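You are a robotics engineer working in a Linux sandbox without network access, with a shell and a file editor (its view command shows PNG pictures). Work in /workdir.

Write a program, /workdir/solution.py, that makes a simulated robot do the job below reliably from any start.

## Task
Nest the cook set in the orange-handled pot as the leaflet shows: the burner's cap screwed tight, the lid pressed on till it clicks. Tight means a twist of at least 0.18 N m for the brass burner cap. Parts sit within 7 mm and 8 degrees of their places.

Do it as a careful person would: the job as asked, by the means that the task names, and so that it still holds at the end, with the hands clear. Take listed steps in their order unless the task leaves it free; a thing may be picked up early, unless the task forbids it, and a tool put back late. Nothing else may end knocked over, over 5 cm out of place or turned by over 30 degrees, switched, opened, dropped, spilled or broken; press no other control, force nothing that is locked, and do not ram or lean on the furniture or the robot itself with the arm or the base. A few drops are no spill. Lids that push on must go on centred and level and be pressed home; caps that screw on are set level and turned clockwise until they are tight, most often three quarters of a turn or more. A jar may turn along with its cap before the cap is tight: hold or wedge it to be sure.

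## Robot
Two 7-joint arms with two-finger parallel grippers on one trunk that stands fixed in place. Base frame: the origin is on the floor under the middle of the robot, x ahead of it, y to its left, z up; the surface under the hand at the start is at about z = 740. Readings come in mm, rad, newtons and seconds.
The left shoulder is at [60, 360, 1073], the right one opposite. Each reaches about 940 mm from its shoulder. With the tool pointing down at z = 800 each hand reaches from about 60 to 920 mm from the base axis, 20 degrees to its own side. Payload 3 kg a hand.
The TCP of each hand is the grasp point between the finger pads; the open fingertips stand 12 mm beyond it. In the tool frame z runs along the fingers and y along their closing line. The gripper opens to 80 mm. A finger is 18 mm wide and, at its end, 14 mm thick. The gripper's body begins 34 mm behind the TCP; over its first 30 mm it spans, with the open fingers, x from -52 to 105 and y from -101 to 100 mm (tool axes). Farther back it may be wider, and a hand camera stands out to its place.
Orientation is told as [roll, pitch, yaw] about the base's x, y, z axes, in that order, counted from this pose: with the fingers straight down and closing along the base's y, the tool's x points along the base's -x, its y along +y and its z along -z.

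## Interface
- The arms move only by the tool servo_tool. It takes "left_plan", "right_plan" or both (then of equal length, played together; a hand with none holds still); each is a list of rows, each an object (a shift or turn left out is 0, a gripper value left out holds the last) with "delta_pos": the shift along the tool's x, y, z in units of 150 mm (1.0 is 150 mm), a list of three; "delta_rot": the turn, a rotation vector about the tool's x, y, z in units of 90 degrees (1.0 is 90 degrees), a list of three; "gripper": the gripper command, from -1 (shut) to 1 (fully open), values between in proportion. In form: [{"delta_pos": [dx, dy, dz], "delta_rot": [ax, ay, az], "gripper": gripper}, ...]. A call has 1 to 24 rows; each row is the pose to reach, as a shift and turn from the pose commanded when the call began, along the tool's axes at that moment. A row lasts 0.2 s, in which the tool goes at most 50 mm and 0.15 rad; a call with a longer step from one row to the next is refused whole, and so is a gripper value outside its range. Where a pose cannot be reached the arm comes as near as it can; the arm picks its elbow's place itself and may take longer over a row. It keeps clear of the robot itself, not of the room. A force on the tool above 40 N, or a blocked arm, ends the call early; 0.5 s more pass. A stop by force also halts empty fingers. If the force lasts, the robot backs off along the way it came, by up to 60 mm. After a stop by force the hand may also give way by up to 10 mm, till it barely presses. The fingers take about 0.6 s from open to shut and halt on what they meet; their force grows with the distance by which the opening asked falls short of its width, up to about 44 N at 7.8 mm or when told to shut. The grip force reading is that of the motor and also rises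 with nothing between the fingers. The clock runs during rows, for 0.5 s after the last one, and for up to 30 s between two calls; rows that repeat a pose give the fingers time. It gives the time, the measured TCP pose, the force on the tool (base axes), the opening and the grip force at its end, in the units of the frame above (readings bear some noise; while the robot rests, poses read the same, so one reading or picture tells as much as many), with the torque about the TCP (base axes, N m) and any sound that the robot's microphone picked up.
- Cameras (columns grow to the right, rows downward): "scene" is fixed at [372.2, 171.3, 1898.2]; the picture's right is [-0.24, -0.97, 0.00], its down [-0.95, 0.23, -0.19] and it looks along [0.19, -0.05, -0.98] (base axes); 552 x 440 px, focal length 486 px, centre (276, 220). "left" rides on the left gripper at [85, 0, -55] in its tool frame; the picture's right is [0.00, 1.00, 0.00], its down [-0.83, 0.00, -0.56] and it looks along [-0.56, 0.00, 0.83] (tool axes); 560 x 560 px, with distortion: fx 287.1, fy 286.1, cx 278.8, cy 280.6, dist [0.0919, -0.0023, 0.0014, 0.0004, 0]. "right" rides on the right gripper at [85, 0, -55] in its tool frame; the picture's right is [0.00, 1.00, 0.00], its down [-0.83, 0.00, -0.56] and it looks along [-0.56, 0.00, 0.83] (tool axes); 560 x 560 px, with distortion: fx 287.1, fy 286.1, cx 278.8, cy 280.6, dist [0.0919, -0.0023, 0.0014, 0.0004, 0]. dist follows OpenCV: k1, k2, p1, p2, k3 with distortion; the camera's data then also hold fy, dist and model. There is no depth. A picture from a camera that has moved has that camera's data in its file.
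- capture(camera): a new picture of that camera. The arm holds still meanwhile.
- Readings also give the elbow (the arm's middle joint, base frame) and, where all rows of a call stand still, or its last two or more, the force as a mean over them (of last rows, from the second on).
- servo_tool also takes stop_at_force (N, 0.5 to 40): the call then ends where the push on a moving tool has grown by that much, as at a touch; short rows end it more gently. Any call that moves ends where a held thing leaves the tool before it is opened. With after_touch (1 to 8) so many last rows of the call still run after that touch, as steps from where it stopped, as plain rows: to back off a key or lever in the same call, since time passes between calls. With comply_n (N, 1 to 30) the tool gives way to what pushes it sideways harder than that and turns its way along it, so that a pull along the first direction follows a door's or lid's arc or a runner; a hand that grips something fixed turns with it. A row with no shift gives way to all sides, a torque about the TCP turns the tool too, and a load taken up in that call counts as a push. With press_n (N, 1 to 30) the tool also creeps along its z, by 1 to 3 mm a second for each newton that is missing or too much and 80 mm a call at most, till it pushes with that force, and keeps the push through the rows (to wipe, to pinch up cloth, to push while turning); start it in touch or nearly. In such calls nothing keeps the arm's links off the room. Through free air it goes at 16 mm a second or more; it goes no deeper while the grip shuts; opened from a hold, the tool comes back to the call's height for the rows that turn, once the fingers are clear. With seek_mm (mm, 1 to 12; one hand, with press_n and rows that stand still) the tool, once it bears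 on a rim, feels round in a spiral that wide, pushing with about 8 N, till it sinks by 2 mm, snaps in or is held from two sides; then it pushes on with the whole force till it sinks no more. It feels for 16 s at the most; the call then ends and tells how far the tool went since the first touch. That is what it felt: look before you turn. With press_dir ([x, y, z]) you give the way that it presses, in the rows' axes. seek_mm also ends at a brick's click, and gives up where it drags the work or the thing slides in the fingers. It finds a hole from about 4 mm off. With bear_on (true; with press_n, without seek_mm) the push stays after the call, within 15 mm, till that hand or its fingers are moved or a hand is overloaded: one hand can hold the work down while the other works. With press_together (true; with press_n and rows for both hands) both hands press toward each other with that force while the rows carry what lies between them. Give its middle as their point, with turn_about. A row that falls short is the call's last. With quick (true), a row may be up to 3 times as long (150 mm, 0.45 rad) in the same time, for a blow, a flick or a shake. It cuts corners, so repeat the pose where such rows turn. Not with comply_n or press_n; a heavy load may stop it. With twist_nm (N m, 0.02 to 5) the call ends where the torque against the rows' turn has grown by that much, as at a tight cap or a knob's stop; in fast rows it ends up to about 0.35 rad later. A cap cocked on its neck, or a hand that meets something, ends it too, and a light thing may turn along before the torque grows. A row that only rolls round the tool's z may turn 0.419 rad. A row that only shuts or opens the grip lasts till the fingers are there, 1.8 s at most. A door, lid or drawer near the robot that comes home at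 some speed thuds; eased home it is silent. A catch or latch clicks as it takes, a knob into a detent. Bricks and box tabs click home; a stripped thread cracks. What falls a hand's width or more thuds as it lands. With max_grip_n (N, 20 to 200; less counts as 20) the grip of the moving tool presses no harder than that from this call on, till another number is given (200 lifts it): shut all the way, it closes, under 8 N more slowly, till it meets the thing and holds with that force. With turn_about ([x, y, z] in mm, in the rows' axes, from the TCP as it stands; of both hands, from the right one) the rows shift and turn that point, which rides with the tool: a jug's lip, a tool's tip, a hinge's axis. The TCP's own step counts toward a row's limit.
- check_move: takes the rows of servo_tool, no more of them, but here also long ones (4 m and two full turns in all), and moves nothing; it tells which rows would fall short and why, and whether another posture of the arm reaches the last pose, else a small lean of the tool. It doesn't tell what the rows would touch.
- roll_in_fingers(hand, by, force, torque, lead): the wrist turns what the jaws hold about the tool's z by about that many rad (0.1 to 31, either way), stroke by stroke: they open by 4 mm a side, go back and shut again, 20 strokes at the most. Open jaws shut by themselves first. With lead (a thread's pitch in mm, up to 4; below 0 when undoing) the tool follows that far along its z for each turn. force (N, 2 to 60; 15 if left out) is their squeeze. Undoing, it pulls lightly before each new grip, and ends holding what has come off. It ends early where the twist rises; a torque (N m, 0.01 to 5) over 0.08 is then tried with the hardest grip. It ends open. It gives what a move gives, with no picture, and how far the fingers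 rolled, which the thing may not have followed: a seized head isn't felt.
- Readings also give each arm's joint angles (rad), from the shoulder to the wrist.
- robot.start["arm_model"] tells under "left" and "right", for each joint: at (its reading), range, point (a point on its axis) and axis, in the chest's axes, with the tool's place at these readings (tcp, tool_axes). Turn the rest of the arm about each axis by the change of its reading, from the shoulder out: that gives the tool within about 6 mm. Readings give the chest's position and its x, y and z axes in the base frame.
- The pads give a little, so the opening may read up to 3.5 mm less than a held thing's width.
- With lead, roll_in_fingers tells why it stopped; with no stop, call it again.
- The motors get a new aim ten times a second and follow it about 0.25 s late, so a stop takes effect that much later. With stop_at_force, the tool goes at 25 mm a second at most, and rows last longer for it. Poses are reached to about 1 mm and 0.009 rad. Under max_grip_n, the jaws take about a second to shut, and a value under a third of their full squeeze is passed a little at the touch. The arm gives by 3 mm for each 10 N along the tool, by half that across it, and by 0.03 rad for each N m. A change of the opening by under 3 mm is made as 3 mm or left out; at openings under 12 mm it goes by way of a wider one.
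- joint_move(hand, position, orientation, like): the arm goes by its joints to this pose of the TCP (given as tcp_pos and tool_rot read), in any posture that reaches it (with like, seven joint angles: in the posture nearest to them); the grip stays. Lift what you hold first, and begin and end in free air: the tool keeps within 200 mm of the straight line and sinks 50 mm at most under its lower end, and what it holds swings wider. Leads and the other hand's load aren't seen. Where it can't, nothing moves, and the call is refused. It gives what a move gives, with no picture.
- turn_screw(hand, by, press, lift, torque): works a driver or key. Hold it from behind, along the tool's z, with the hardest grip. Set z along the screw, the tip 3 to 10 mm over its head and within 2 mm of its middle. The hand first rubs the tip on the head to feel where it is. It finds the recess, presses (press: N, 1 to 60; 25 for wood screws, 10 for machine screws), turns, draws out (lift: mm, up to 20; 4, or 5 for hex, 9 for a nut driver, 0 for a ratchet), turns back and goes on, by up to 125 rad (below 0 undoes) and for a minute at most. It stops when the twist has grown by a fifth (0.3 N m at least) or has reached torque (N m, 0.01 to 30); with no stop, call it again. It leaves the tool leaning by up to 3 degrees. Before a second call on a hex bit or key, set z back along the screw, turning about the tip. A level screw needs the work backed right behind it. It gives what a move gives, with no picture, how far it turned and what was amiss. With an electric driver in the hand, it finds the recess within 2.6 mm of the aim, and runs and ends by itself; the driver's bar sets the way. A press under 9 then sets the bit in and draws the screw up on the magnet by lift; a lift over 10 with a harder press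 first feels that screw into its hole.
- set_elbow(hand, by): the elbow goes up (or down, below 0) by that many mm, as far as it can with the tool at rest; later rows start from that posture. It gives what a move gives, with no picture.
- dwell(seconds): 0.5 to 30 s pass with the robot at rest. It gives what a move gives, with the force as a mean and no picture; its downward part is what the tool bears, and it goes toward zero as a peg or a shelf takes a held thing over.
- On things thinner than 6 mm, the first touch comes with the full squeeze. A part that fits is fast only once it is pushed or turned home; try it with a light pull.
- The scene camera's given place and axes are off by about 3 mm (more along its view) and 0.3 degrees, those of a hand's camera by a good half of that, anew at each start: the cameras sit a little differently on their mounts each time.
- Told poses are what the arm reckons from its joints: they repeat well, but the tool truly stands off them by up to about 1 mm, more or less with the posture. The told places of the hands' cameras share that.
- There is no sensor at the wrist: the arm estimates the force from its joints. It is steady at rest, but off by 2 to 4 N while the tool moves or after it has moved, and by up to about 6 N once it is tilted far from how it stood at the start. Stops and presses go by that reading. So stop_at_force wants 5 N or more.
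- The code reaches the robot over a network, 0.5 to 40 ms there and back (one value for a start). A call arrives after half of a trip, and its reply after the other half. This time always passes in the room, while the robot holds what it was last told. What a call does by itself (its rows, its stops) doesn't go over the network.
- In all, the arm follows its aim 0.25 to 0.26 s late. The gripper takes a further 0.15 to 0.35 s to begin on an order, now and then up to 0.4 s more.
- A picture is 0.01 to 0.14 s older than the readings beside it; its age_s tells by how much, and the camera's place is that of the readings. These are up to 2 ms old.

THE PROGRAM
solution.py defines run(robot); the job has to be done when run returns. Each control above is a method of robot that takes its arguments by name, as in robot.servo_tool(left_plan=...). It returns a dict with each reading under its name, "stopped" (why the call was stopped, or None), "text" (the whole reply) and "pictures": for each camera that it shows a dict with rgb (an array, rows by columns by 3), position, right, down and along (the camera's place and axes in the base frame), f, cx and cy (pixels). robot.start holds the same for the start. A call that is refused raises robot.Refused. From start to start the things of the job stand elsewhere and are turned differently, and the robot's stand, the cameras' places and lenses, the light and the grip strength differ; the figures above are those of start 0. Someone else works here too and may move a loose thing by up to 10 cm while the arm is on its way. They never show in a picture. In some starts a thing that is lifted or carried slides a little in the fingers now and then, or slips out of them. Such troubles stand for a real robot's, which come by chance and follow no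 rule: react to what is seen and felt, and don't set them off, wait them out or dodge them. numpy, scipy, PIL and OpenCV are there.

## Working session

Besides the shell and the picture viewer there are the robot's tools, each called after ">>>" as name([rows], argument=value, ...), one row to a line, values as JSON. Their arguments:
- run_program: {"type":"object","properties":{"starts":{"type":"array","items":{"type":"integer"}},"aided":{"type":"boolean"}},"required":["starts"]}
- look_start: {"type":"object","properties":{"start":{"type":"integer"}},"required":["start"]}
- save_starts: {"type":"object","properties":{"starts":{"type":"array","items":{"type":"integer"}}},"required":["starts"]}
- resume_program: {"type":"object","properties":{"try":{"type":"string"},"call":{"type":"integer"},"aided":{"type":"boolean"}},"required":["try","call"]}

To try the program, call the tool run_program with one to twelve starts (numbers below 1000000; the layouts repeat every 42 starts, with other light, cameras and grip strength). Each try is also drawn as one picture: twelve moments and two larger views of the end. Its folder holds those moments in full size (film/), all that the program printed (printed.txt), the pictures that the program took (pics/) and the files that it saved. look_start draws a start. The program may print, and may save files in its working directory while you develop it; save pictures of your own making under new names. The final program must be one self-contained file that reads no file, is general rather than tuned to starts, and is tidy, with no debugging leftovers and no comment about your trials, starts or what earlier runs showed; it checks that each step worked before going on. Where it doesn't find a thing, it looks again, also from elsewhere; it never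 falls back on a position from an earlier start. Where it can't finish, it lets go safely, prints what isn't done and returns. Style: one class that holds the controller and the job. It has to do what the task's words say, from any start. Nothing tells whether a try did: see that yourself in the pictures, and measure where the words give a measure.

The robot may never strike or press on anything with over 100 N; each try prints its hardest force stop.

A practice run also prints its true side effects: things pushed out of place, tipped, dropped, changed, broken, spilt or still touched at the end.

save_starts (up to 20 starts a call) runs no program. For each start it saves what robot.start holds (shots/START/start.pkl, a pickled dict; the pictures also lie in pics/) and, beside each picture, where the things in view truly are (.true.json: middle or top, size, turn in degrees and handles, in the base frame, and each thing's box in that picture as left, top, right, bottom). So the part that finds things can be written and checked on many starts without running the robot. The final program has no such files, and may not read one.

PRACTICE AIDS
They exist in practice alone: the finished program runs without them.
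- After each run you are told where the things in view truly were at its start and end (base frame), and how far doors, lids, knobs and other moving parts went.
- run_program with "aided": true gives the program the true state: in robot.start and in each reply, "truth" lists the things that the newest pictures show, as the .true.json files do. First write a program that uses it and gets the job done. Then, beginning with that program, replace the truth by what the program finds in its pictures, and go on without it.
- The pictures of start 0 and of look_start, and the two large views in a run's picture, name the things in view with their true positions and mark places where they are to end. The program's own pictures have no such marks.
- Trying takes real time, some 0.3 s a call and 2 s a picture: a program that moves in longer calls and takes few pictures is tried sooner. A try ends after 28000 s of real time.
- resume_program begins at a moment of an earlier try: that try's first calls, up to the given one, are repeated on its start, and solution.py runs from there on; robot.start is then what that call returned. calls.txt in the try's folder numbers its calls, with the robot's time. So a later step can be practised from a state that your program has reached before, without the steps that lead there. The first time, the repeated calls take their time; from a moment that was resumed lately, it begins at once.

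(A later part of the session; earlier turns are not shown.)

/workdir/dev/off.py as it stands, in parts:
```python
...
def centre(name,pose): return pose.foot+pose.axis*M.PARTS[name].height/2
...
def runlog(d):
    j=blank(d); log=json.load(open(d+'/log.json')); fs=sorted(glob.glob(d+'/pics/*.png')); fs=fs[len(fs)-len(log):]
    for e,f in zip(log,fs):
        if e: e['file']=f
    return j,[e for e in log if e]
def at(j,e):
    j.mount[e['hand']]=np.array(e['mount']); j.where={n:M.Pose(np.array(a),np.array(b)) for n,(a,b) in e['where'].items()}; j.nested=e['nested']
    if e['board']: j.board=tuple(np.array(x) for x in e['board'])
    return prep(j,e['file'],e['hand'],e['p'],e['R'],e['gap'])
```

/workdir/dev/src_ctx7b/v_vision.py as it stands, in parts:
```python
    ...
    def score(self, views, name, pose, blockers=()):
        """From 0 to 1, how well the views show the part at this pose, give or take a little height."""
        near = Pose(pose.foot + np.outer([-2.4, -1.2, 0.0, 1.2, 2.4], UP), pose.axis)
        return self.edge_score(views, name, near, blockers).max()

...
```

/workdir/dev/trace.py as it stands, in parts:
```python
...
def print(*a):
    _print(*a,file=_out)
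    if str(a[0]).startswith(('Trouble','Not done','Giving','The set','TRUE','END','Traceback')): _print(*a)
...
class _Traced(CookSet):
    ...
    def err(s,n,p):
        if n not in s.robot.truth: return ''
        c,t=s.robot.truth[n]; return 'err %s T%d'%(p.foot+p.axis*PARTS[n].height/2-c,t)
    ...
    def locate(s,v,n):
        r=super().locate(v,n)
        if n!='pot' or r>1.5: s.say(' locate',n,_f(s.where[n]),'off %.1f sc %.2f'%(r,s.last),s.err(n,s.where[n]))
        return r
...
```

>>> run_program(starts=[144,145,146,147,148,149,150,151,152,153,154,155], aided=true)

```text
start 144: the program ran to its end; ended at 780 s after 414 calls; force stops 0; side effects: none; picture: runs/045_start144/film.png
truly, at the start (base frame, mm): orange-handled pot middle [655.0, -121.0, 795.0], turned -28.0 degrees; bright inner pot middle [656.0, 66.0, 790.0], turned -89.0 degrees; green camp bowl middle [596.0, -382.0, 786.0], turned 79.0 degrees; orange camp bowl middle [761.0, 292.0, 782.0], turned 93.0 degrees; brass spirit burner middle [818.0, -137.0, 774.0], turned 151.0 degrees; black simmer ring middle [799.0, 70.0, 761.0], turned 11.0 degrees; red windshield middle [621.0, 239.0, 779.0], turned 32.0 degrees; brass burner cap middle [717.0, -268.0, 761.0], turned 4.0 degrees; cook set lid middle [801.0, -527.0, 769.0], turned -112.0 degrees; cook set board middle [715.0, -123.0, 747.0], turned -89.0 degrees
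truly, at the end (base frame, mm): orange-handled pot middle [655.0, -121.0, 795.0], turned -28.0 degrees; bright inner pot middle [655.0, -119.0, 793.0], turned -100.0 degrees; green camp bowl middle [654.0, -118.0, 793.0], turned 94.0 degrees; orange camp bowl middle [656.0, -118.0, 793.0], turned 21.0 degrees; brass spirit burner middle [656.0, -118.0, 790.0], turned 153.0 degrees; black simmer ring middle [655.0, -118.0, 809.0], turned -41.0 degrees; red windshield middle [656.0, -120.0, 795.0], turned -25.0 degrees; brass burner cap middle [656.0, -118.0, 807.0], turned -141.0 degrees; cook set lid middle [656.0, -118.0, 843.0], turned -99.0 degrees
Trouble: SLIP inner pot ['move', 'rise', 'pick', 'nest'] call 50
Trouble: the inner pot slipped out of the fingers
Trouble: SLIP lid ['move', 'rise', 'pick', 'nest'] call 363
Trouble: the lid slipped out of the fingers
The set is nested, the cap tight and the lid home.
TRUE inn(-2,-1) gre(-3,-0) ora(-1,-0) bur(-1,-0) cap(-1,-0) rin(-2,-0) win(-1,-2) lid(-1,-0)
END calls 414 pics 97 clock 780 cpu 87 q3 0.9

start 145: the program ran to its end; ended at 665 s after 368 calls; force stops 0; side effects: none; picture: runs/045_start145/film.png
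truly, at the start (base frame, mm): orange-handled pot middle [596.0, 34.0, 795.0], turned 53.0 degrees; bright inner pot middle [594.0, 276.0, 790.0], turned -97.0 degrees; green camp bowl middle [566.0, -164.0, 786.0], turned 100.0 degrees; orange camp bowl middle [778.0, 484.0, 782.0], turned -69.0 degrees; brass spirit burner middle [779.0, -20.0, 774.0], turned -134.0 degrees; black simmer ring middle [795.0, 259.0, 761.0], turned 99.0 degrees; red windshield middle [578.0, 457.0, 779.0], turned 47.0 degrees; brass burner cap middle [724.0, -165.0, 761.0], turned 59.0 degrees; cook set lid middle [694.0, -345.0, 769.0], turned -59.0 degrees; cook set board middle [701.0, 46.0, 747.0], turned -88.0 degrees
truly, at the end (base frame, mm): orange-handled pot middle [597.0, 34.0, 795.0], turned 52.0 degrees; bright inner pot middle [592.0, 35.0, 793.0], turned -120.0 degrees; green camp bowl middle [594.0, 36.0, 793.0], turned 105.0 degrees; orange camp bowl middle [595.0, 36.0, 793.0], turned -116.0 degrees; brass spirit burner middle [596.0, 35.0, 790.0], turned -150.0 degrees; black simmer ring middle [596.0, 36.0, 809.0], turned 95.0 degrees; red windshield middle [598.0, 35.0, 795.0], turned 5.0 degrees; brass burner cap middle [596.0, 35.0, 807.0], turned -86.0 degrees; cook set lid middle [594.0, 36.0, 843.0], turned -54.0 degrees; green hiking shorts middle [579.0, -642.0, 773.0], its own corners (two of the hem, then the upper outer ends) [[532.0, -632.0, 741.0], [537.0, -749.0, 741.0], [646.0, -764.0, 745.0], [672.0, -615.0, 743.0]], the middle of its top edge [601.0, -719.0, 741.0], 19% lying open
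The set is nested, the cap tight and the lid home.
TRUE inn(-2,-1) gre(-0,-0) ora(1,-0) bur(2,-1) cap(2,-1) rin(2,-0) win(4,-1) lid(-0,-0)
END calls 368 pics 72 clock 665 cpu 43 q3 0.9

start 146: the program ran to its end; ended at 794 s after 424 calls; force stops 0; side effects: none; picture: runs/045_start146/film.png
truly, at the start (base frame, mm): orange-handled pot middle [631.0, -117.0, 795.0], turned -83.0 degrees; bright inner pot middle [627.0, 55.0, 790.0], turned -89.0 degrees; green camp bowl middle [624.0, -296.0, 786.0], turned -157.0 degrees; orange camp bowl middle [839.0, 219.0, 782.0], turned 29.0 degrees; brass spirit burner middle [812.0, -212.0, 774.0], turned -129.0 degrees; black simmer ring middle [797.0, -86.0, 761.0], turned 13.0 degrees; red windshield middle [668.0, 335.0, 776.0], turned -112.0 degrees; brass burner cap middle [828.0, -305.0, 761.0], turned 100.0 degrees; cook set lid middle [802.0, -516.0, 769.0], turned -136.0 degrees; cook set board middle [715.0, -118.0, 747.0], turned -90.0 degrees
truly, at the end (base frame, mm): orange-handled pot middle [628.0, -112.0, 795.0], turned -86.0 degrees; bright inner pot middle [629.0, -111.0, 793.0], turned -97.0 degrees; green camp bowl middle [631.0, -114.0, 793.0], turned -151.0 degrees; orange camp bowl middle [630.0, -115.0, 793.0], turned -14.0 degrees; brass spirit burner middle [629.0, -115.0, 790.0], turned -101.0 degrees; black simmer ring middle [629.0, -116.0, 809.0], turned -51.0 degrees; red windshield middle [631.0, -118.0, 795.0], turned -166.0 degrees; brass burner cap middle [629.0, -115.0, 807.0], turned -32.0 degrees; cook set lid middle [632.0, -112.0, 843.0], turned -133.0 degrees
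Trouble: SLIP inner pot ['move', 'rise', 'pick', 'nest'] call 50
Trouble: the inner pot slipped out of the fingers
The set is nested, the cap tight and the lid home.
TRUE inn(-2,1) gre(-0,-2) ora(-1,-3) bur(-2,-3) cap(-2,-3) rin(-2,-4) win(-0,-6) lid(1,-0)
END calls 424 pics 84 clock 794 cpu 80 q3 0.8

start 147: the program ran to its end; ended at 609 s after 328 calls; force stops 0; side effects: none; picture: runs/045_start147/film.png
truly, at the start (base frame, mm): orange-handled pot middle [538.0, -26.0, 795.0], turned -97.0 degrees; bright inner pot middle [554.0, 175.0, 790.0], turned -154.0 degrees; green camp bowl middle [610.0, -194.0, 786.0], turned -90.0 degrees; orange camp bowl middle [768.0, 341.0, 782.0], turned -21.0 degrees; brass spirit burner middle [780.0, -96.0, 774.0], turned 164.0 degrees; black simmer ring middle [709.0, 46.0, 761.0], turned 180.0 degrees; red windshield middle [575.0, 450.0, 775.0], turned -33.0 degrees; brass burner cap middle [765.0, -223.0, 761.0], turned -90.0 degrees; cook set lid middle [696.0, -412.0, 769.0], turned -24.0 degrees; cook set board middle [669.0, -8.0, 747.0], turned -90.0 degrees
truly, at the end (base frame, mm): orange-handled pot middle [538.0, -26.0, 795.0], turned -98.0 degrees; bright inner pot middle [541.0, -27.0, 793.0], turned -168.0 degrees; green camp bowl middle [543.0, -27.0, 793.0], turned -78.0 degrees; orange camp bowl middle [543.0, -26.0, 793.0], turned -64.0 degrees; brass spirit burner middle [544.0, -26.0, 790.0], turned -161.0 degrees; black simmer ring middle [543.0, -26.0, 809.0], turned -172.0 degrees; red windshield middle [542.0, -26.0, 795.0], turned -96.0 degrees; brass burner cap middle [544.0, -26.0, 807.0], turned 145.0 degrees; cook set lid middle [541.0, -26.0,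 843.0], turned -14.0 degrees; green hiking shorts middle [529.0, -692.0, 773.0], its own corners (two of the hem, then the upper outer ends) [[482.0, -682.0, 741.0], [487.0, -799.0, 741.0], [596.0, -814.0, 745.0], [622.0, -665.0, 743.0]], the middle of its top edge [551.0, -769.0, 741.0], 19% lying open
The set is nested, the cap tight and the lid home.
TRUE inn(-0,-1) gre(2,-1) ora(2,0) bur(3,0) cap(3,0) rin(2,0) win(1,0) lid(-0,0)
END calls 328 pics 65 clock 609 cpu 44 q3 0.8

start 148: the program ran to its end; ended at 608 s after 331 calls; force stops 0; side effects: none; picture: runs/045_start148/film.png
truly, at the start (base frame, mm): orange-handled pot middle [555.0, -10.0, 795.0], turned 117.0 degrees; bright inner pot middle [545.0, 177.0, 790.0], turned -179.0 degrees; green camp bowl middle [589.0, -196.0, 786.0], turned -90.0 degrees; orange camp bowl middle [730.0, 394.0, 782.0], turned -160.0 degrees; brass spirit burner middle [771.0, 24.0, 774.0], turned -20.0 degrees; black simmer ring middle [747.0, 174.0, 761.0], turned 7.0 degrees; red windshield middle [551.0, 406.0, 779.0], turned -73.0 degrees; brass burner cap middle [703.0, -230.0, 761.0], turned 119.0 degrees; cook set lid middle [640.0, -426.0, 769.0], turned 29.0 degrees; cook set board middle [649.0, -11.0, 747.0], turned -90.0 degrees
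truly, at the end (base frame, mm): orange-handled pot middle [555.0, -9.0, 795.0], turned 117.0 degrees; bright inner pot middle [551.0, -12.0, 793.0], turned 166.0 degrees; green camp bowl middle [553.0, -10.0, 793.0], turned -80.0 degrees; orange camp bowl middle [551.0, -12.0, 793.0], turned 153.0 degrees; brass spirit burner middle [551.0, -13.0, 790.0], turned -10.0 degrees; black simmer ring middle [551.0, -13.0, 809.0], turned 7.0 degrees; red windshield middle [551.0, -10.0, 795.0], turned -112.0 degrees; brass burner cap middle [551.0, -13.0, 807.0], turned -7.0 degrees; cook set lid middle [552.0, -10.0, 843.0], turned 41.0 degrees; green hiking shorts middle [529.0, -693.0, 773.0], its own corners (two of the hem, then the upper outer ends) [[481.0, -683.0, 741.0], [487.0, -800.0, 741.0], [596.0, -814.0, 745.0], [622.0, -665.0, 743.0]], the middle of its top edge [550.0, -769.0, 741.0], 19% lying open
The set is nested, the cap tight and the lid home.
TRUE inn(-1,-1) gre(1,1) ora(-1,-1) bur(-1,-2) cap(-1,-2) rin(-1,-2) win(-1,1) lid(0,1)
END calls 331 pics 65 clock 608 cpu 43 q3 0.8

start 149: the program ran to its end; ended at 626 s after 344 calls; force stops 0; side effects: none; picture: runs/045_start149/film.png
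truly, at the start (base frame, mm): orange-handled pot middle [645.0, 17.0, 795.0], turned -83.0 degrees; bright inner pot middle [630.0, 219.0, 790.0], turned 176.0 degrees; green camp bowl middle [588.0, -196.0, 786.0], turned 93.0 degrees; orange camp bowl middle [745.0, 496.0, 778.0], turned 114.0 degrees; brass spirit burner middle [711.0, -136.0, 774.0], turned -13.0 degrees; black simmer ring middle [836.0, 81.0, 761.0], turned -43.0 degrees; red windshield middle [575.0, 382.0, 779.0], turned 98.0 degrees; brass burner cap middle [813.0, -175.0, 761.0], turned -90.0 degrees; cook set lid middle [820.0, -311.0, 769.0], turned -96.0 degrees; green hiking shorts middle [579.0, -642.0, 773.0], its own corners (two of the hem, then the upper outer ends) [[532.0, -632.0, 741.0], [537.0, -749.0, 741.0], [646.0, -764.0, 745.0], [672.0, -615.0, 743.0]], the middle of its top edge [601.0, -719.0, 741.0], 19% lying open; cook set board middle [718.0, 40.0, 747.0], turned -90.0 degrees
truly, at the end (base frame, mm): orange-handled pot middle [645.0, 18.0, 795.0], turned -84.0 degrees; bright inner pot middle [649.0, 19.0, 793.0], turned 161.0 degrees; green camp bowl middle [649.0, 19.0, 793.0], turned 100.0 degrees; orange camp bowl middle [648.0, 19.0, 793.0], turned 56.0 degrees; brass spirit burner middle [649.0, 17.0, 790.0], turned 16.0 degrees; black simmer ring middle [648.0, 17.0, 809.0], turned -113.0 degrees; red windshield middle [649.0, 17.0, 795.0], turned 68.0 degrees; brass burner cap middle [649.0, 17.0, 807.0], turned 126.0 degrees; cook set lid middle [649.0, 18.0, 843.0], turned -80.0 degrees; green hiking shorts middle [579.0, -642.0, 773.0], its own corners (two of the hem, then the upper outer ends) [[532.0, -632.0, 741.0], [537.0, -749.0, 741.0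], [646.0, -764.0, 745.0], [672.0, -615.0, 743.0]], the middle of its top edge [601.0, -719.0, 741.0], 19% lying open
The set is nested, the cap tight and the lid home.
TRUE inn(1,1) gre(1,1) ora(-0,1) bur(1,-1) cap(1,-1) rin(-0,-1) win(1,-1) lid(1,-0)
END calls 344 pics 68 clock 626 cpu 44 q3 0.7

start 150: the program ran to its end; ended at 636 s after 333 calls; force stops 0; side effects: none; picture: runs/045_start150/film.png
truly, at the start (base frame, mm): orange-handled pot middle [556.0, -2.0, 793.0], turned 139.0 degrees; bright inner pot middle [678.0, 252.0, 790.0], turned 12.0 degrees; green camp bowl middle [647.0, -199.0, 786.0], turned 85.0 degrees; orange camp bowl middle [769.0, 432.0, 782.0], turned -63.0 degrees; brass spirit burner middle [824.0, -35.0, 774.0], turned 70.0 degrees; black simmer ring middle [832.0, 76.0, 761.0], turned -142.0 degrees; red windshield middle [625.0, 468.0, 779.0], turned 71.0 degrees; brass burner cap middle [803.0, -122.0, 761.0], turned 60.0 degrees; cook set lid middle [759.0, -410.0, 769.0], turned -157.0 degrees; cook set board middle [721.0, 33.0, 747.0], turned -91.0 degrees
truly, at the end (base frame, mm): orange-handled pot middle [609.0, -7.0, 795.0], turned 139.0 degrees; bright inner pot middle [606.0, -9.0, 793.0], turned -9.0 degrees; green camp bowl middle [605.0, -9.0, 793.0], turned 94.0 degrees; orange camp bowl middle [606.0, -9.0, 793.0], turned -108.0 degrees; brass spirit burner middle [606.0, -11.0, 790.0], turned -180.0 degrees; black simmer ring middle [605.0, -11.0, 809.0], turned -165.0 degrees; red windshield middle [607.0, -11.0, 795.0], turned 30.0 degrees; brass burner cap middle [606.0, -11.0, 807.0], turned -75.0 degrees; cook set lid middle [607.0, -9.0, 843.0], turned -115.0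 degrees; green hiking shorts middle [579.0, -643.0, 773.0], its own corners (two of the hem, then the upper outer ends) [[531.0, -633.0, 741.0], [537.0, -750.0, 741.0], [646.0, -764.0, 745.0], [672.0, -615.0, 743.0]], the middle of its top edge [600.0, -719.0, 741.0], 19% lying open
The set is nested, the cap tight and the lid home.
TRUE inn(-1,1) gre(-2,1) ora(-1,1) bur(-1,-1) cap(-1,-1) rin(-2,-1) win(0,-1) lid(0,1)
END calls 333 pics 70 clock 636 cpu 40 q3 1.0

start 151: the program ran to its end; ended at 575 s after 305 calls; force stops 0; side effects: none; picture: runs/045_start151/film.png
truly, at the start (base frame, mm): orange-handled pot middle [635.0, -60.0, 795.0], turned -90.0 degrees; bright inner pot middle [572.0, 134.0, 790.0], turned -159.0 degrees; green camp bowl middle [553.0, -233.0, 786.0], turned 66.0 degrees; orange camp bowl middle [711.0, 304.0, 782.0], turned 103.0 degrees; brass spirit burner middle [795.0, -156.0, 774.0], turned -157.0 degrees; black simmer ring middle [792.0, 101.0, 761.0], turned -81.0 degrees; red windshield middle [569.0, 362.0, 779.0], turned -117.0 degrees; brass burner cap middle [714.0, -275.0, 761.0], turned 111.0 degrees; cook set lid middle [672.0, -489.0, 769.0], turned 153.0 degrees; cook set board middle [668.0, -60.0, 747.0], turned -90.0 degrees
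truly, at the end (base frame, mm): orange-handled pot middle [634.0, -59.0, 795.0], turned -90.0 degrees; bright inner pot middle [635.0, -59.0, 793.0], turned -167.0 degrees; green camp bowl middle [635.0, -59.0, 793.0], turned 69.0 degrees; orange camp bowl middle [637.0, -60.0, 793.0], turned 66.0 degrees; brass spirit burner middle [637.0, -61.0, 790.0], turned -108.0 degrees; black simmer ring middle [636.0, -61.0, 809.0], turned -94.0 degrees; red windshield middle [637.0, -61.0, 795.0], turned -149.0 degrees; brass burner cap middle [637.0, -61.0, 807.0], turned -20.0 degrees; cook set lid middle [637.0, -59.0, 843.0], turned 154.0 degrees; green hiking shorts middle [529.0, -742.0, 773.0], its own corners (two of the hem, then the upper outer ends) [[482.0, -732.0, 741.0], [487.0, -849.0, 741.0], [596.0, -864.0, 745.0], [622.0, -715.0, 743.0]], the middle of its top edge [551.0, -819.0, 741.0], 19% lying open
The set is nested, the cap tight and the lid home.
TRUE inn(-2,0) gre(-2,0) ora(-0,-1) bur(-0,-2) cap(-0,-2) rin(-2,-2) win(-0,-2) lid(-0,0)
END calls 305 pics 62 clock 575 cpu 41 q3 0.7

start 152: the program ran to its end; ended at 646 s after 345 calls; force stops 0; side effects: none; picture: runs/045_start152/film.png
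truly, at the start (base frame, mm): orange-handled pot middle [685.0, 40.0, 795.0], turned -90.0 degrees; bright inner pot middle [604.0, 256.0, 790.0], turned -52.0 degrees; green camp bowl middle [635.0, -192.0, 786.0], turned 87.0 degrees; orange camp bowl middle [808.0, 424.0, 782.0], turned 83.0 degrees; brass spirit burner middle [811.0, 75.0, 774.0], turned 12.0 degrees; black simmer ring middle [837.0, 239.0, 761.0], turned 138.0 degrees; red windshield middle [554.0, 433.0, 776.0], turned 134.0 degrees; brass burner cap middle [795.0, -180.0, 761.0], turned -150.0 degrees; cook set lid middle [652.0, -349.0, 769.0], turned 2.0 degrees; cook set board middle [718.0, 40.0, 747.0], turned -90.0 degrees
truly, at the end (base frame, mm): orange-handled pot middle [684.0, 40.0, 795.0], turned -91.0 degrees; bright inner pot middle [686.0, 41.0, 793.0], turned -65.0 degrees; green camp bowl middle [686.0, 41.0, 793.0], turned 95.0 degrees; orange camp bowl middle [687.0, 42.0, 793.0], turned 43.0 degrees; brass spirit burner middle [688.0, 40.0, 790.0], turned -66.0 degrees; black simmer ring middle [687.0, 41.0, 809.0], turned 98.0 degrees; red windshield middle [690.0, 43.0, 795.0], turned 105.0 degrees; brass burner cap middle [688.0, 40.0, 807.0], turned 98.0 degrees; cook set lid middle [687.0, 40.0, 843.0], turned 33.0 degrees; green hiking shorts middle [579.0, -642.0, 773.0], its own corners (two of the hem, then the upper outer ends) [[532.0, -632.0, 741.0], [537.0, -749.0, 741.0], [646.0, -764.0, 745.0], [672.0, -615.0, 743.0]], the middle of its top edge [601.0, -719.0, 741.0], 19% lying open
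The set is nested, the cap tight and the lid home.
TRUE inn(-1,1) gre(-1,1) ora(-0,2) bur(1,0) cap(1,0) rin(-0,1) win(3,3) lid(-0,0)
END calls 345 pics 69 clock 646 cpu 43 q3 0.6

start 153: the program ran to its end; ended at 669 s after 372 calls; force stops 0; side effects: none; picture: runs/045_start153/film.png
truly, at the start (base frame, mm): orange-handled pot middle [545.0, 88.0, 795.0], turned 1.0 degrees; bright inner pot middle [606.0, 290.0, 790.0], turned -91.0 degrees; green camp bowl middle [593.0, -119.0, 786.0], turned -116.0 degrees; orange camp bowl middle [776.0, 453.0, 782.0], turned -112.0 degrees; brass spirit burner middle [699.0, 40.0, 774.0], turned -172.0 degrees; black simmer ring middle [780.0, 216.0, 761.0], turned 82.0 degrees; red windshield middle [597.0, 504.0, 779.0], turned 68.0 degrees; brass burner cap middle [750.0, -118.0, 761.0], turned -91.0 degrees; cook set lid middle [715.0, -325.0, 769.0], turned 143.0 degrees; cook set board middle [658.0, 99.0, 747.0], turned -91.0 degrees
truly, at the end (base frame, mm): orange-handled pot middle [545.0, 88.0, 795.0], turned 1.0 degrees; bright inner pot middle [544.0, 92.0, 793.0], turned -112.0 degrees; green camp bowl middle [546.0, 92.0, 793.0], turned -106.0 degrees; orange camp bowl middle [546.0, 90.0, 793.0], turned -158.0 degrees; brass spirit burner middle [545.0, 90.0, 790.0], turned -104.0 degrees; black simmer ring middle [545.0, 90.0, 809.0], turned 60.0 degrees; red windshield middle [546.0, 89.0, 795.0], turned 25.0 degrees; brass burner cap middle [545.0, 90.0, 807.0], turned 137.0 degrees; cook set lid middle [545.0, 91.0, 843.0], turned 153.0 degrees; green hiking shorts middle [529.0, -592.0, 773.0], its own corners (two of the hem, then the upper outer ends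) [[482.0, -582.0, 741.0], [487.0, -699.0, 741.0], [596.0, -714.0, 745.0], [622.0, -565.0, 743.0]], the middle of its top edge [551.0, -669.0, 741.0], 19% lying open
The set is nested, the cap tight and the lid home.
TRUE inn(-1,1) gre(1,1) ora(1,-1) bur(0,-1) cap(0,-1) rin(0,-1) win(1,-2) lid(0,-0)
END calls 372 pics 71 clock 669 cpu 44 q3 1.0

start 154: the program ran to its end; ended at 584 s after 311 calls; force stops 0; side effects: none; picture: runs/045_start154/film.png
truly, at the start (base frame, mm): orange-handled pot middle [583.0, -56.0, 795.0], turned -96.0 degrees; bright inner pot middle [571.0, 129.0, 790.0], turned 78.0 degrees; green camp bowl middle [644.0, -238.0, 786.0], turned -89.0 degrees; orange camp bowl middle [804.0, 292.0, 782.0], turned 67.0 degrees; brass spirit burner middle [762.0, 157.0, 774.0], turned 51.0 degrees; black simmer ring middle [767.0, -94.0, 761.0], turned -179.0 degrees; red windshield middle [605.0, 379.0, 779.0], turned -123.0 degrees; brass burner cap middle [799.0, -265.0, 761.0], turned -89.0 degrees; cook set lid middle [697.0, -426.0, 769.0], turned 159.0 degrees; cook set board middle [700.0, -52.0, 747.0], turned -89.0 degrees
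truly, at the end (base frame, mm): orange-handled pot middle [583.0, -56.0, 795.0], turned -97.0 degrees; bright inner pot middle [586.0, -56.0, 793.0], turned 68.0 degrees; green camp bowl middle [586.0, -54.0, 793.0], turned -80.0 degrees; orange camp bowl middle [588.0, -56.0, 793.0], turned 27.0 degrees; brass spirit burner middle [588.0, -56.0, 790.0], turned 76.0 degrees; black simmer ring middle [588.0, -56.0, 809.0], turned -157.0 degrees; red windshield middle [588.0, -57.0, 795.0], turned -160.0 degrees; brass burner cap middle [588.0, -56.0, 807.0], turned 131.0 degrees; cook set lid middle [587.0, -57.0, 843.0], turned 165.0 degrees
The set is nested, the cap tight and the lid home.
TRUE inn(-0,0) gre(-0,2) ora(2,0) bur(2,0) cap(2,0) rin(2,0) win(2,-1) lid(1,-1)
END calls 311 pics 65 clock 584 cpu 43 q3 0.8

start 155: the program ran to its end; ended at 731 s after 380 calls; force stops 0; side effects: none; picture: runs/045_start155/film.png
truly, at the start (base frame, mm): orange-handled pot middle [635.0, -10.0, 795.0], turned -90.0 degrees; bright inner pot middle [525.0, 191.0, 790.0], turned 100.0 degrees; green camp bowl middle [522.0, -193.0, 786.0], turned 91.0 degrees; orange camp bowl middle [718.0, 445.0, 779.0], turned -51.0 degrees; brass spirit burner middle [771.0, -61.0, 774.0], turned -154.0 degrees; black simmer ring middle [753.0, 143.0, 761.0], turned -156.0 degrees; red windshield middle [578.0, 392.0, 779.0], turned -4.0 degrees; brass burner cap middle [748.0, -174.0, 761.0], turned 10.0 degrees; cook set lid middle [724.0, -367.0, 769.0], turned -157.0 degrees; cook set board middle [668.0, -10.0, 747.0], turned -90.0 degrees; cook set leaflet middle [933.0, -9.0, 873.0], turned -89.0 degrees
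truly, at the end (base frame, mm): orange-handled pot middle [635.0, -10.0, 795.0], turned -90.0 degrees; bright inner pot middle [636.0, -10.0, 793.0], turned 91.0 degrees; green camp bowl middle [636.0, -9.0, 793.0], turned 95.0 degrees; orange camp bowl middle [637.0, -11.0, 793.0], turned -107.0 degrees; brass spirit burner middle [637.0, -11.0, 790.0], turned -170.0 degrees; black simmer ring middle [636.0, -11.0, 809.0], turned -167.0 degrees; red windshield middle [637.0, -10.0, 795.0], turned -33.0 degrees; brass burner cap middle [637.0, -11.0, 807.0], turned -115.0 degrees; cook set lid middle [638.0, -10.0, 843.0], turned -138.0 degrees; green hiking shorts middle [529.0, -692.0, 773.0], its own corners (two of the hem, then the upper outer ends) [[482.0, -682.0, 741.0], [487.0, -799.0, 741.0], [596.0, -814.0, 745.0], [622.0, -665.0, 743.0]], the middle of its top edge [551.0, -769.0, 741.0], 19% lying open
Trouble: SLIP windshield ['move', 'rise', 'pick', 'nest'] call 274
Trouble: the windshield slipped out of the fingers
Trouble: SLIP lid ['move', 'travel', 'aim', 'aim', 'put_in'] call 330
Trouble: the lid slipped out of the fingers
The set is nested, the cap tight and the lid home.
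TRUE inn(-2,0) gre(-2,1) ora(-2,-1) bur(-2,-1) cap(-2,-1) rin(-2,-1) win(-2,0) lid(-0,0)
END calls 380 pics 91 clock 731 cpu 77 q3 0.8
```

```bash
cd /workdir; for s in 144 145 146 147 148 149 150 151 152 153 154 155; do echo $s $(grep -E "TOP|CAPTURN" runs/045_start$s/trace.txt | sed -E 's/.*\] +//' | tr '\n' ' ') $(grep -c NUDGE runs/045_start$s/trace.txt) $(grep -c SLIDE runs/045_start$s/trace.txt) $(grep tighten runs/045_start$s/trace.txt | sed 's/.*tighten//'); done; grep -E "calib" runs/045_start146/trace.txt; sed -n '/SEAT cap/,$p' runs/045_start146/trace.txt | grep -v -E "locate (ring|wind|lid)|touch at|stroke" | cut -c1-210
```

```text
144 CAPTURN 845.0 TOP 0.74 CAPTURN 876.0 TOP 0.34 CAPTURN 890.0 3 1 ['0.1', 'True@25N']
145 CAPTURN 834.0 TOP 0.44 CAPTURN 874.0 TOP 0.44 CAPTURN 887.0 4 3 ['0.0', 'True@25N']
146 CAPTURN 825.0 TOP 0.34 CAPTURN 876.0 TOP 0.24 CAPTURN 889.0 6 5 ['0.0', 'True@24N']
147 CAPTURN 858.0 TOP 0.34 CAPTURN 875.0 TOP 0.24 CAPTURN 889.0 4 2 ['0.1', 'True@25N']
148 CAPTURN 857.0 TOP 0.34 CAPTURN 877.0 TOP 0.04 CAPTURN 891.0 4 2 ['0.1', 'True@27N']
149 CAPTURN 842.0 TOP 0.44 CAPTURN 875.0 TOP 0.24 CAPTURN 887.0 4 2 ['0.1', 'True@23N']
150 CAPTURN 849.0 TOP 0.54 CAPTURN 877.0 TOP 0.34 CAPTURN 889.0 1 0 ['0.1', 'True@25N']
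151 CAPTURN 849.0 TOP 0.14 CAPTURN 876.0 TOP 0.14 CAPTURN 890.0 2 1 ['0.0', 'True@25N']
152 CAPTURN 842.0 TOP 0.64 CAPTURN 877.0 TOP 0.44 CAPTURN 887.0 3 2 ['0.3', 'True@24N']
153 CAPTURN 844.0 TOP 0.74 CAPTURN 876.0 TOP 0.24 CAPTURN 890.0 7 3 ['0.1', 'True@27N']
154 CAPTURN 848.0 TOP 0.14 CAPTURN 876.0 TOP -0.16 CAPTURN 887.0 2 1 ['0.1', 'True@24N']
155 CAPTURN 844.0 TOP 0.74 CAPTURN 876.0 TOP 0.44 CAPTURN 889.0 4 0 ['0.1', 'True@25N']
[30 67s] calib left [-2.5  2.6  1.2] [ 0.1 -0.4 -0. ] [ 634.3 -117.5  755. ] t0.0 err [-0.2 -0.9  0. ] T0
[40 89s] calib right [-0.8  0.4 -2. ] [ 0.4 -0.4 -0.2] [ 634.6 -116.1  755. ] t0.0 err [0.2 0.5 0. ] T0
[187 366s] SEAT cap True sc 0.89 err [ 0.3  1.2 -0.5] T0
[189 367s]  nest inn(-1.1,0.4|0.95) gre(-1.6,1.0|0.93) ora(2.0,1.0|0.92) cap(1.6,1.4|0.88) TRUE inn(-1,1) gre(-1,1) ora(2,1) bur(2,1) cap(2,1)
[229 456s]  nest inn(-1.6,0.2|0.95) gre(-2.3,1.3|0.95) ora(0.0,2.4|0.96) cap(1.5,0.0|0.82) TRUE inn(-1,1) gre(-1,3) ora(1,4) bur(3,1) cap(3,1)
[229 456s]  NUDGE orange bowl
[237 468s]  locate pot [ 636.7 -116.1  755. ] t0.0 off 1.7 sc 0.82 err [2.2 0.5 0. ] T0
[237 468s]  nest inn(-3.0,0.5|0.94) gre(-3.3,1.9|0.94) ora(-0.9,1.2|0.94) cap(0.4,-2.0|0.88) TRUE inn(-1,1) gre(-1,3) ora(1,2) bur(3,-1) cap(3,-1)
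[237 468s]  NUDGE green bowl
[245 479s]  locate pot [ 634.5 -116.4  755. ] t0.0 off 2.2 sc 0.83 err [0.  0.3 0. ] T0
[245 479s]  nest inn(-1.3,1.2|0.95) gre(1.5,1.4|0.93) ora(3.8,0.7|0.89) cap(5.6,-1.8|0.80) TRUE inn(-1,1) gre(2,1) ora(4,1) bur(6,-2) cap(6,-2)
[245 479s]  NUDGE orange bowl
[253 490s]  nest inn(-1.7,1.5|0.95) gre(1.1,1.3|0.88) ora(0.1,0.5|0.92) cap(1.8,-2.0|0.89) TRUE inn(-1,1) gre(2,1) ora(1,1) bur(3,-2) cap(3,-2)
[253 490s]  SLIDE cap
[264 505s]  nest inn(-2.2,1.3|0.95) gre(0.8,1.2|0.87) ora(0.1,0.6|0.89) cap(-0.0,0.2|0.84) TRUE inn(-1,1) gre(2,1) ora(1,1) bur(1,-0) cap(1,-0)
[264 505s] CAPTURN 825.0
[267 512s]   TOP 0.34
[281 536s]  nest inn(-1.6,0.5|0.96) gre(1.0,0.7|0.95) ora(0.0,0.9|0.95) cap(0.2,-0.1|0.80) TRUE inn(-1,1) gre(2,1) ora(1,1) bur(1,-0) cap(1,-0)
[281 536s] CAPTURN 876.0
[285 551s]   TOP 0.24
[287 554s]   press 28.0 [ 635.7 -116.2  825.4] -> [-0.7  0.2 -1.1] F [-0.7 -0.1 26.2]
[291 560s]   tighten ['0.0', 'True@24N']
[294 563s]  nest inn(-2.0,2.0|0.95) gre(0.9,2.8|0.89) ora(0.0,3.9|0.90) cap(1.2,0.0|0.86) TRUE inn(-1,1) gre(2,2) ora(1,3) bur(2,-0) cap(2,-0)
[294 563s]  NUDGE orange bowl
[302 577s]  locate pot [ 636.6 -115.9  755. ] t0.0 off 1.8 sc 0.82 err [ 2.2 -0.3  0. ] T0
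[302 577s]  nest inn(-3.0,1.1|0.94) gre(-0.1,2.1|0.94) ora(-0.6,0.9|0.94) cap(-0.3,-3.5|0.85) TRUE inn(-1,1) gre(2,2) ora(1,1) bur(2,-3) cap(2,-3)
[302 577s]  SLIDE cap
[313 594s]  locate pot [ 634.5 -115.9  755. ] t0.0 off 2.1 sc 0.91 err [ 0.1 -0.3  0. ] T0
[313 594s]  nest inn(-1.6,2.1|0.95) gre(1.2,2.7|0.91) ora(0.5,1.4|0.89) cap(2.2,1.2|0.85) TRUE inn(-1,1) gre(2,2) ora(1,1) bur(3,1) cap(3,1)
[313 594s]  SLIDE cap
[324 612s]  locate pot [ 636.8 -116.1  755. ] t0.0 off 2.3 sc 0.81 err [ 2.3 -0.4  0. ] T0
[324 612s]  nest inn(-3.0,1.3|0.93) gre(-0.0,2.2|0.94) ora(-0.6,1.0|0.94) cap(-2.2,-1.5|0.81) TRUE inn(-1,1) gre(2,2) ora(1,1) bur(-0,-1) cap(-0,-1)
[324 612s]  SLIDE cap
[335 628s]  locate pot [ 634.7 -115.6  755. ] t0.0 off 2.2 sc 0.86 err [0.2 0.1 0. ] T0
[335 628s]  nest inn(-1.1,1.2|0.94) gre(1.7,2.2|0.93) ora(1.0,1.1|0.91) cap(3.0,0.6|0.81) TRUE inn(-1,1) gre(2,2) ora(1,1) bur(3,-0) cap(3,-0)
[335 628s]  SLIDE cap
[346 645s]  nest inn(-1.1,1.1|0.94) gre(1.9,2.1|0.95) ora(1.5,1.0|0.94) cap(-0.2,0.1|0.82) TRUE inn(-1,1) gre(2,2) ora(1,1) bur(-0,1) cap(-0,1)
[346 645s] CAPTURN 889.0
[346 645s] GRIP ring right yaw 2.58 side 1 slant 0.00 True 1.4
[357 666s]  load ring was [-0.1 -0.2 15.5] t0.1 now [-0.5  0.4 14.9] t0.4 sc 0.82 gap 60.1 err [0.1 0.5 0.2] T0
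[357 666s]  nest pot(0.0,0.0|0.77) cap(-0.4,0.3|0.75) 
[360 673s]  release over aim [0.2 0.4 0.5] F [-2.6  2.8  2.4] gap 60.1 grip 42.5
[365 678s] SEAT ring True sc 0.92 err [-0.3  0.4  0. ] T0
[367 679s]  nest inn(-1.3,1.9|0.95) gre(1.4,2.8|0.89) ora(0.3,1.7|0.88) rin(-0.8,0.2|0.92) TRUE inn(-1,1) gre(2,2) ora(1,1) bur(-0,1) cap(-0,1) rin(-0,-0)
[367 679s] GRIP windshield left yaw -0.61 side -1 slant 0.00 True 0.4
[378 701s]  load windshield was [-0.  44.8 50.2] t0.3 now [ 0.2 44.8 49. ] t1.1 sc 0.79 gap 1.5 err [-1.1 -1.2  1.2] T1
[378 701s]  nest pot(0.0,0.0|0.88) ora(0.3,1.0|0.95) 
[381 708s]  release over aim [ 0.7 -0.2 21.8] F [ 0.2 -0.5  1. ] gap 1.5 grip 42.1
[385 712s] SEAT windshield True sc 0.89 err [-0.3 -1.5  0. ] T0
[387 714s]  locate pot [ 634.7 -118.6  755. ] t0.0 off 1.9 sc 0.84 err [ 0.2 -3.   0. ] T0
[387 714s]  nest inn(-1.5,2.7|0.95) gre(1.1,3.5|0.95) ora(-0.0,2.1|0.96) win(1.1,-1.0|0.89) rin(-1.0,1.4|0.92) TRUE inn(-1,1) gre(2,2) ora(1,1) bur(-0,1) cap(-0,1) rin(-0,-0) win(2,-2)
[387 714s]  NUDGE green bowl
[395 725s]  locate pot [ 634.4 -117.   755. ] t0.0 off 1.6 sc 0.88 err [-0.1 -1.4  0. ] T0
[395 725s]  nest inn(-1.1,1.1|0.95) gre(1.2,-1.7|0.95) ora(0.3,-2.9|0.96) win(1.7,-5.8|0.91) rin(-1.1,-3.8|0.91) TRUE inn(-1,1) gre(1,-2) ora(-0,-3) bur(-1,-3) cap(-1,-3) rin(-1,-4) win(1,-6)
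[395 725s] GRIP lid right yaw 0.50 side 1 slant 0.00 True 0.4
[407 750s]  load lid was [ 0.7 -0.4 25.2] t0.3 now [ 1.4  0.5 25.4] t0.2 sc 0.83 gap 22.9 err [-0.6  0.  -0.5] T0
[407 750s]  nest pot(0.0,0.0|0.68) 
[414 762s]   press 23.0 [ 637.4 -113.8  857.5] -> [-0.1 -0.1  0. ] F [-1.9  0.4 23. ]
   [416] stop:  | heard None SEEK
   [417] stop:  | heard snap 
[418 784s]   press 28.0 [ 632.7 -111.3  855.3] -> [-0.5 -0.1 -0.9] F [ 0.  -2.7 25.7]
[419 786s]  release over aim [-5.8  3.1 -1. ] F [-0.1 -1.8  6.4] gap 22.9 grip 41.6
[423 790s] SEAT lid True sc 0.83 err [0.  0.2 1. ] T0
The set is nested, the cap tight and the lid home.
TRUE inn(-2,1) gre(-0,-2) ora(-1,-3) bur(-2,-3) cap(-2,-3) rin(-2,-4) win(-0,-6) lid(1,-0)
END calls 424 pics 84 clock 794 cpu 80 q3 0.8
```

```bash
cd /workdir; cat dev/off.py; cat dev/t15.py | head -40; nproc
```

```text
import sys, glob, json, os, types, time
import numpy as np, cv2
sys.path.insert(0,'/workdir/dev')
import cam
np.set_printoptions(precision=2,suppress=True,linewidth=170)
def module(files=None):
    src=open('/workdir/src/a_head.py').read()
    if os.path.exists('/workdir/src/b_class.py'): src+=open('/workdir/src/b_class.py').read()
    else: src+='class CookSet:\n'
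    for f in sorted(glob.glob('/workdir/src/[c-y]_*.py')): src+=open(f).read()
    m=types.ModuleType('m'); exec(compile(src,'src','exec'),m.__dict__); return m
M=module()
LONG={'inner':'inner pot','green':'green bowl','orange':'orange bowl','shield':'windshield'}
NAMES={'orange-handled pot':'pot','bright inner pot':'inner pot','green camp bowl':'green bowl','orange camp bowl':'orange bowl','brass spirit burner':'burner','black simmer ring':'ring','red windshield':'windshield','brass burner cap':'cap','cook set lid':'lid','cook set board':'board'}
def blank(d=None):
    j=M.CookSet.__new__(M.CookSet); j.mount={'left':np.zeros(6),'right':np.zeros(6)}; j.where={}; j.board=None; j.nested=["pot"]
    if d: j.wood={h:j.wood_colour(cam.load(f'{d}/pics/000_{h}.png')) for h in ('left','right')}
    return j
def prep(j,f,hand,p=None,R=None,gap=80):
    c=cam.load(f)
    if R is None:
        A=np.array([[0,1,0],[-0.829,0,-0.559],[-0.559,0,0.829]]); U,_,V=np.linalg.svd(np.array([c['right'],c['down'],c['along']]).T@A); R=U@V; p=np.array(c['position'])-R@[85,0,-55]
    v=j.prepare(c,hand,np.array(p),np.array(R),gap); v['rgb']=c['rgb']; return v
def dataset(d,j):
    log=json.load(open(d+'/log.json')); fs=sorted(glob.glob(d+'/pics/*.png'))[3:]
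    assert len(log)==len(fs)
    T={}
    for e,f in zip(log,fs):
        e['tag']=LONG.get(e['tag'],e['tag']); e['truth']={LONG.get(k,k):v for k,v in e['truth'].items()}
        e['file']=f; e['view']=prep(j,f,e['hand'],e['p'],e['R'],e['gap']); T.update(e['truth'])
    return log,T
def true_centre(name,t):
    c=np.array(t['centre'],float)
    if name=='pot':
        y=np.radians(t['yaw']); c[:2]+=3.5*np.array([-np.sin(y),np.cos(y)])
    return c
def centre(name,pose): return pose.foot+pose.axis*M.PARTS[name].height/2
def tilt(pose): return np.degrees(np.arccos(min(1,pose.axis[2])))
def draw(j,view,name,pose,S=420,blockers=()):
    pts,px,n,w=j.outline(view,name,pose,72,blockers)
    A=px.reshape(-1,2).clip(0,560); m=(A.min(0)+A.max(0))/2; k=S/((A.max(0)-A.min(0)).max()*1.2)
    Mx=np.array([[-k,0,S/2+k*m[0]],[0,-k,S/2+k*m[1]]])
    im=cv2.warpAffine(view['rgb'][:,:,::-1].copy(),Mx,(S,S),flags=cv2.INTER_CUBIC).clip(0,255).astype(np.uint8).copy()
    for i in range(len(px)):
        for (x,y),ww in zip(px[i]@Mx[:,:2].T+Mx[:,2],w[i]):
            if ww>0: cv2.circle(im,(int(x*16),int(y*16)),13,[(255,0,255),(255,255,0),(0,0,255),(255,0,0),(0,255,0),(255,255,255)][i%6],-1,cv2.LINE_AA,4)
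    return im
def sheet(ims,cols,f='/workdir/v/a.png'):
    ims=list(ims)
    while len(ims)%cols: ims.append(np.zeros_like(ims[0]))
    cv2.imwrite(f,np.vstack([np.hstack(ims[i:i+cols]) for i in range(0,len(ims),cols)]))
DIRS=sorted(glob.glob('/workdir/runs/017_start*'))
def runlog(d):
    j=blank(d); log=json.load(open(d+'/log.json')); fs=sorted(glob.glob(d+'/pics/*.png')); fs=fs[len(fs)-len(log):]
    for e,f in zip(log,fs):
        if e: e['file']=f
    return j,[e for e in log if e]
def at(j,e):
    j.mount[e['hand']]=np.array(e['mount']); j.where={n:M.Pose(np.array(a),np.array(b)) for n,(a,b) in e['where'].items()}; j.nested=e['nested']
    if e['board']: j.board=tuple(np.array(x) for x in e['board'])
    return prep(j,e['file'],e['hand'],e['p'],e['R'],e['gap'])
import sys; sys.path.insert(0,'/workdir/dev')
from cases import *
from multiprocessing import Pool
def one(d):
    cv2.setNumThreads(1); rng=np.random.default_rng(1); res=[]
    for j,v,e,kind,n,g,B,st,c in cases(d):
        for rep in range(3):
            g2=M.Pose(g.foot+np.append(rng.uniform(-1,1,2)*(1.5 if kind=='load' else 4),0),g.axis)
            t=time.process_time(); a,s=j.refine([v],n,[g2],B,settled=st,span=6.0 if kind!='loose' else 10.0)
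            res.append((d,e['call'],kind,n,centre(n,a)-c,s,time.process_time()-t,np.degrees(np.arccos(min(1,a.axis@g.axis)))))
    return res
if __name__=='__main__':
    runs=sys.argv[1:] or RUNS
    with Pool(4) as P: R=sum(P.map(one,runs),[])
    for kind in ('loose','load','peek','nest'):
        E=np.array([np.hypot(*r[4][:2]) for r in R if r[2]==kind]); S=np.array([r[5] for r in R if r[2]==kind])
        print(kind,len(E),'rms %.2f max %.1f >2: %d  score min %.2f p10 %.2f med %.2f  t %.2f'%(np.sqrt((E**2).mean()),E.max(),(E>2).sum(),S.min(),np.percentile(S,10),np.median(S),np.mean([r[6] for r in R if r[2]==kind])))
    seen=set()
    for r in R:
        if np.hypot(*r[4][:2])>2.2 and r[:4] not in seen: seen.add(r[:4]); print(*r[:5],'%.2f t%.1f'%(r[5],r[7]))
2
```

```bash
cd /workdir && cat > dev/t40.py <<'E'
# pot fits in look_into_pot views: all 7 candidate fits with errors, closeness, score
import sys,pickle; sys.path.insert(0,'/workdir/dev')
from off import *
from multiprocessing import Pool
def potviews(d):
    j,log=runlog(d)
    for e in log:
        if e['held'] or 'pot' not in e['where'] or 'pot' not in e['truth'] or len(e['nested'])<2 and e['call']<60: continue
        p=np.array(e['p']); f=np.array(e['where']['pot'][0])
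        if abs(p[2]-f[2]-170)>3 or np.linalg.norm((p-f)[:2])>20: continue
        if 'lid' not in e['where'] or np.linalg.norm(np.array(e['where']['lid'][0])[:2]-f[:2])<50: continue
        yield j,e
def one(d):
    cv2.setNumThreads(1); res=[]
    for j,e in potviews(d):
        v=at(j,e); c=np.array(e['truth']['pot'][0])
        j.locate([v],'pot'); err=centre('pot',j.where['pot'])-c
        res.append((d[-12:],e['call'],len(e['nested']),err[:2],err@np.array(e['R'])[:,:2],j.score([v],'pot',j.where['pot'])))
    return res
if __name__=='__main__':
    runs=sorted(glob.glob('/workdir/runs/045_start*')+glob.glob('/workdir/runs/039_start*'))
    with Pool(2) as P: R=sum(P.map(one,runs),[])
    E=np.array([np.hypot(*r[3]) for r in R]); print(len(E),'rms %.2f'%np.sqrt((E**2).mean()),np.histogram(E,[0,.5,1,1.5,2,2.5,3,9])[0],'mean tool',np.mean([r[4] for r in R],0))
    for r in R:
        if np.hypot(*r[3])>1.8: print(*r[:5],'%.2f'%r[5])
E
time python3 dev/t40.py
```

```text
501 rms 1.19 [ 85 197 131  56  21   5   6] mean tool [-0.07  0.01]
039_start109 154 5 [-2.18 -0.95] [2.02 1.24] 0.77
039_start111 78 2 [0.25 2.22] [-2.22 -0.16] 0.81
039_start111 80 3 [0.02 2.41] [-2.41  0.06] 0.83
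039_start111 227 6 [-1.79  1.45] [-2.3   0.14] 0.86
039_start114 74 1 [-0.4  -2.19] [-2.09 -0.76] 0.77
039_start114 126 3 [-1.5  -1.17] [-0.91 -1.67] 0.79
039_start115 255 6 [ 2.72 -0.27] [-2.62 -0.75] 0.84
039_start115 271 6 [2.18 1.12] [-0.97 -2.25] 0.89
039_start116 60 2 [-1.43 -1.15] [-0.82 -1.64] 0.81
039_start116 305 6 [-0.11 -2.35] [-1.55 -1.77] 0.76
039_start117 86 2 [-0.94  1.7 ] [-1.42  1.32] 0.88
039_start117 88 3 [-0.8   1.65] [-1.41  1.17] 0.90
039_start117 130 5 [-0.82  1.78] [-1.83  0.71] 0.91
039_start117 138 5 [-1.22  1.58] [0.11 1.99] 0.91
039_start117 168 5 [-1.01  1.84] [-1.89  0.9 ] 0.91
039_start117 170 6 [-1.02  3.61] [-3.66  0.8 ] 0.88
039_start117 230 6 [-1.    1.71] [-1.98 -0.16] 0.92
039_start117 249 6 [-0.69  1.85] [-1.6  -1.15] 0.91
039_start117 260 6 [-0.86  1.83] [-1.78 -0.96] 0.90
039_start117 278 6 [-0.15  3.09] [-2.57  1.71] 0.87
039_start117 280 7 [-1.12  1.79] [-0.96  1.88] 0.88
039_start117 298 7 [-0.96  1.64] [ 1.73 -0.76] 0.86
039_start119 60 2 [-1.62  0.81] [ 1.13 -1.42] 0.87
039_start119 109 4 [-1.83  0.66] [ 1.07 -1.62] 0.83
039_start119 135 4 [-2.08  0.19] [2.03 0.47] 0.81
039_start119 145 5 [-1.67  0.7 ] [ 0.6 -1.7] 0.85
039_start119 164 5 [-1.73  0.57] [ 0.46 -1.76] 0.87
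039_start119 172 5 [-1.82  0.75] [ 0.75 -1.83] 0.86
045_start145 60 2 [ 1.62 -1.04] [-1.39  1.34] 0.85
045_start145 109 4 [ 1.7  -1.02] [-0.86  1.79] 0.89
045_start145 312 6 [ 1.6  -0.85] [-1.56  0.94] 0.86
045_start145 325 7 [ 1.61 -1.16] [-1.75  0.93] 0.87
045_start145 342 7 [ 1.61 -0.88] [-1.25  1.35] 0.85
045_start146 146 4 [-0.48 -2.65] [-2.68  0.22] 0.84
045_start146 167 4 [0.2  3.65] [-3.45  1.22] 0.87
045_start146 237 6 [2.23 0.52] [-2.22  0.56] 0.82
045_start146 302 6 [ 2.15 -0.28] [-2.16 -0.24] 0.82
045_start146 324 6 [ 2.35 -0.44] [-2.39 -0.1 ] 0.81
045_start146 387 8 [ 0.21 -2.96] [-2.97 -0.07] 0.84
045_start147 196 6 [ 1.69 -1.21] [-1.79  1.06] 0.75
045_start150 307 7 [-1.81  0.44] [ 0.77 -1.69] 0.85
045_start150 309 8 [-1.78  0.49] [ 0.81 -1.65] 0.85
045_start153 60 2 [ 1.51 -2.23] [-2.56  0.84] 0.81
045_start153 111 3 [ 1.33 -2.1 ] [-2.39  0.7 ] 0.85
045_start153 113 4 [ 1.17 -2.19] [-2.42  0.52] 0.84
045_start153 131 4 [ 0.26 -2.24] [-1.66  1.52] 0.88
045_start153 133 5 [ 0.16 -1.97] [-1.51  1.28] 0.91
045_start153 141 5 [ 0.69 -2.15] [-2.    1.06] 0.89
045_start153 316 6 [ 1.3  -2.85] [-3.1  -0.48] 0.86
045_start153 318 7 [ 1.41 -2.69] [-3.02 -0.3 ] 0.88
045_start153 329 7 [-0.39 -2.08] [-1.56  1.44] 0.90
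045_start153 346 7 [ 0.82 -3.16] [-3.27 -0.05] 0.87
045_start153 348 8 [ 0.95 -2.84] [-2.99  0.16] 0.87
045_start155 225 6 [-0.79  1.95] [ 2.1  -0.08] 0.86
real	0m50.479s
user	1m32.587s
sys	0m3.692s
```

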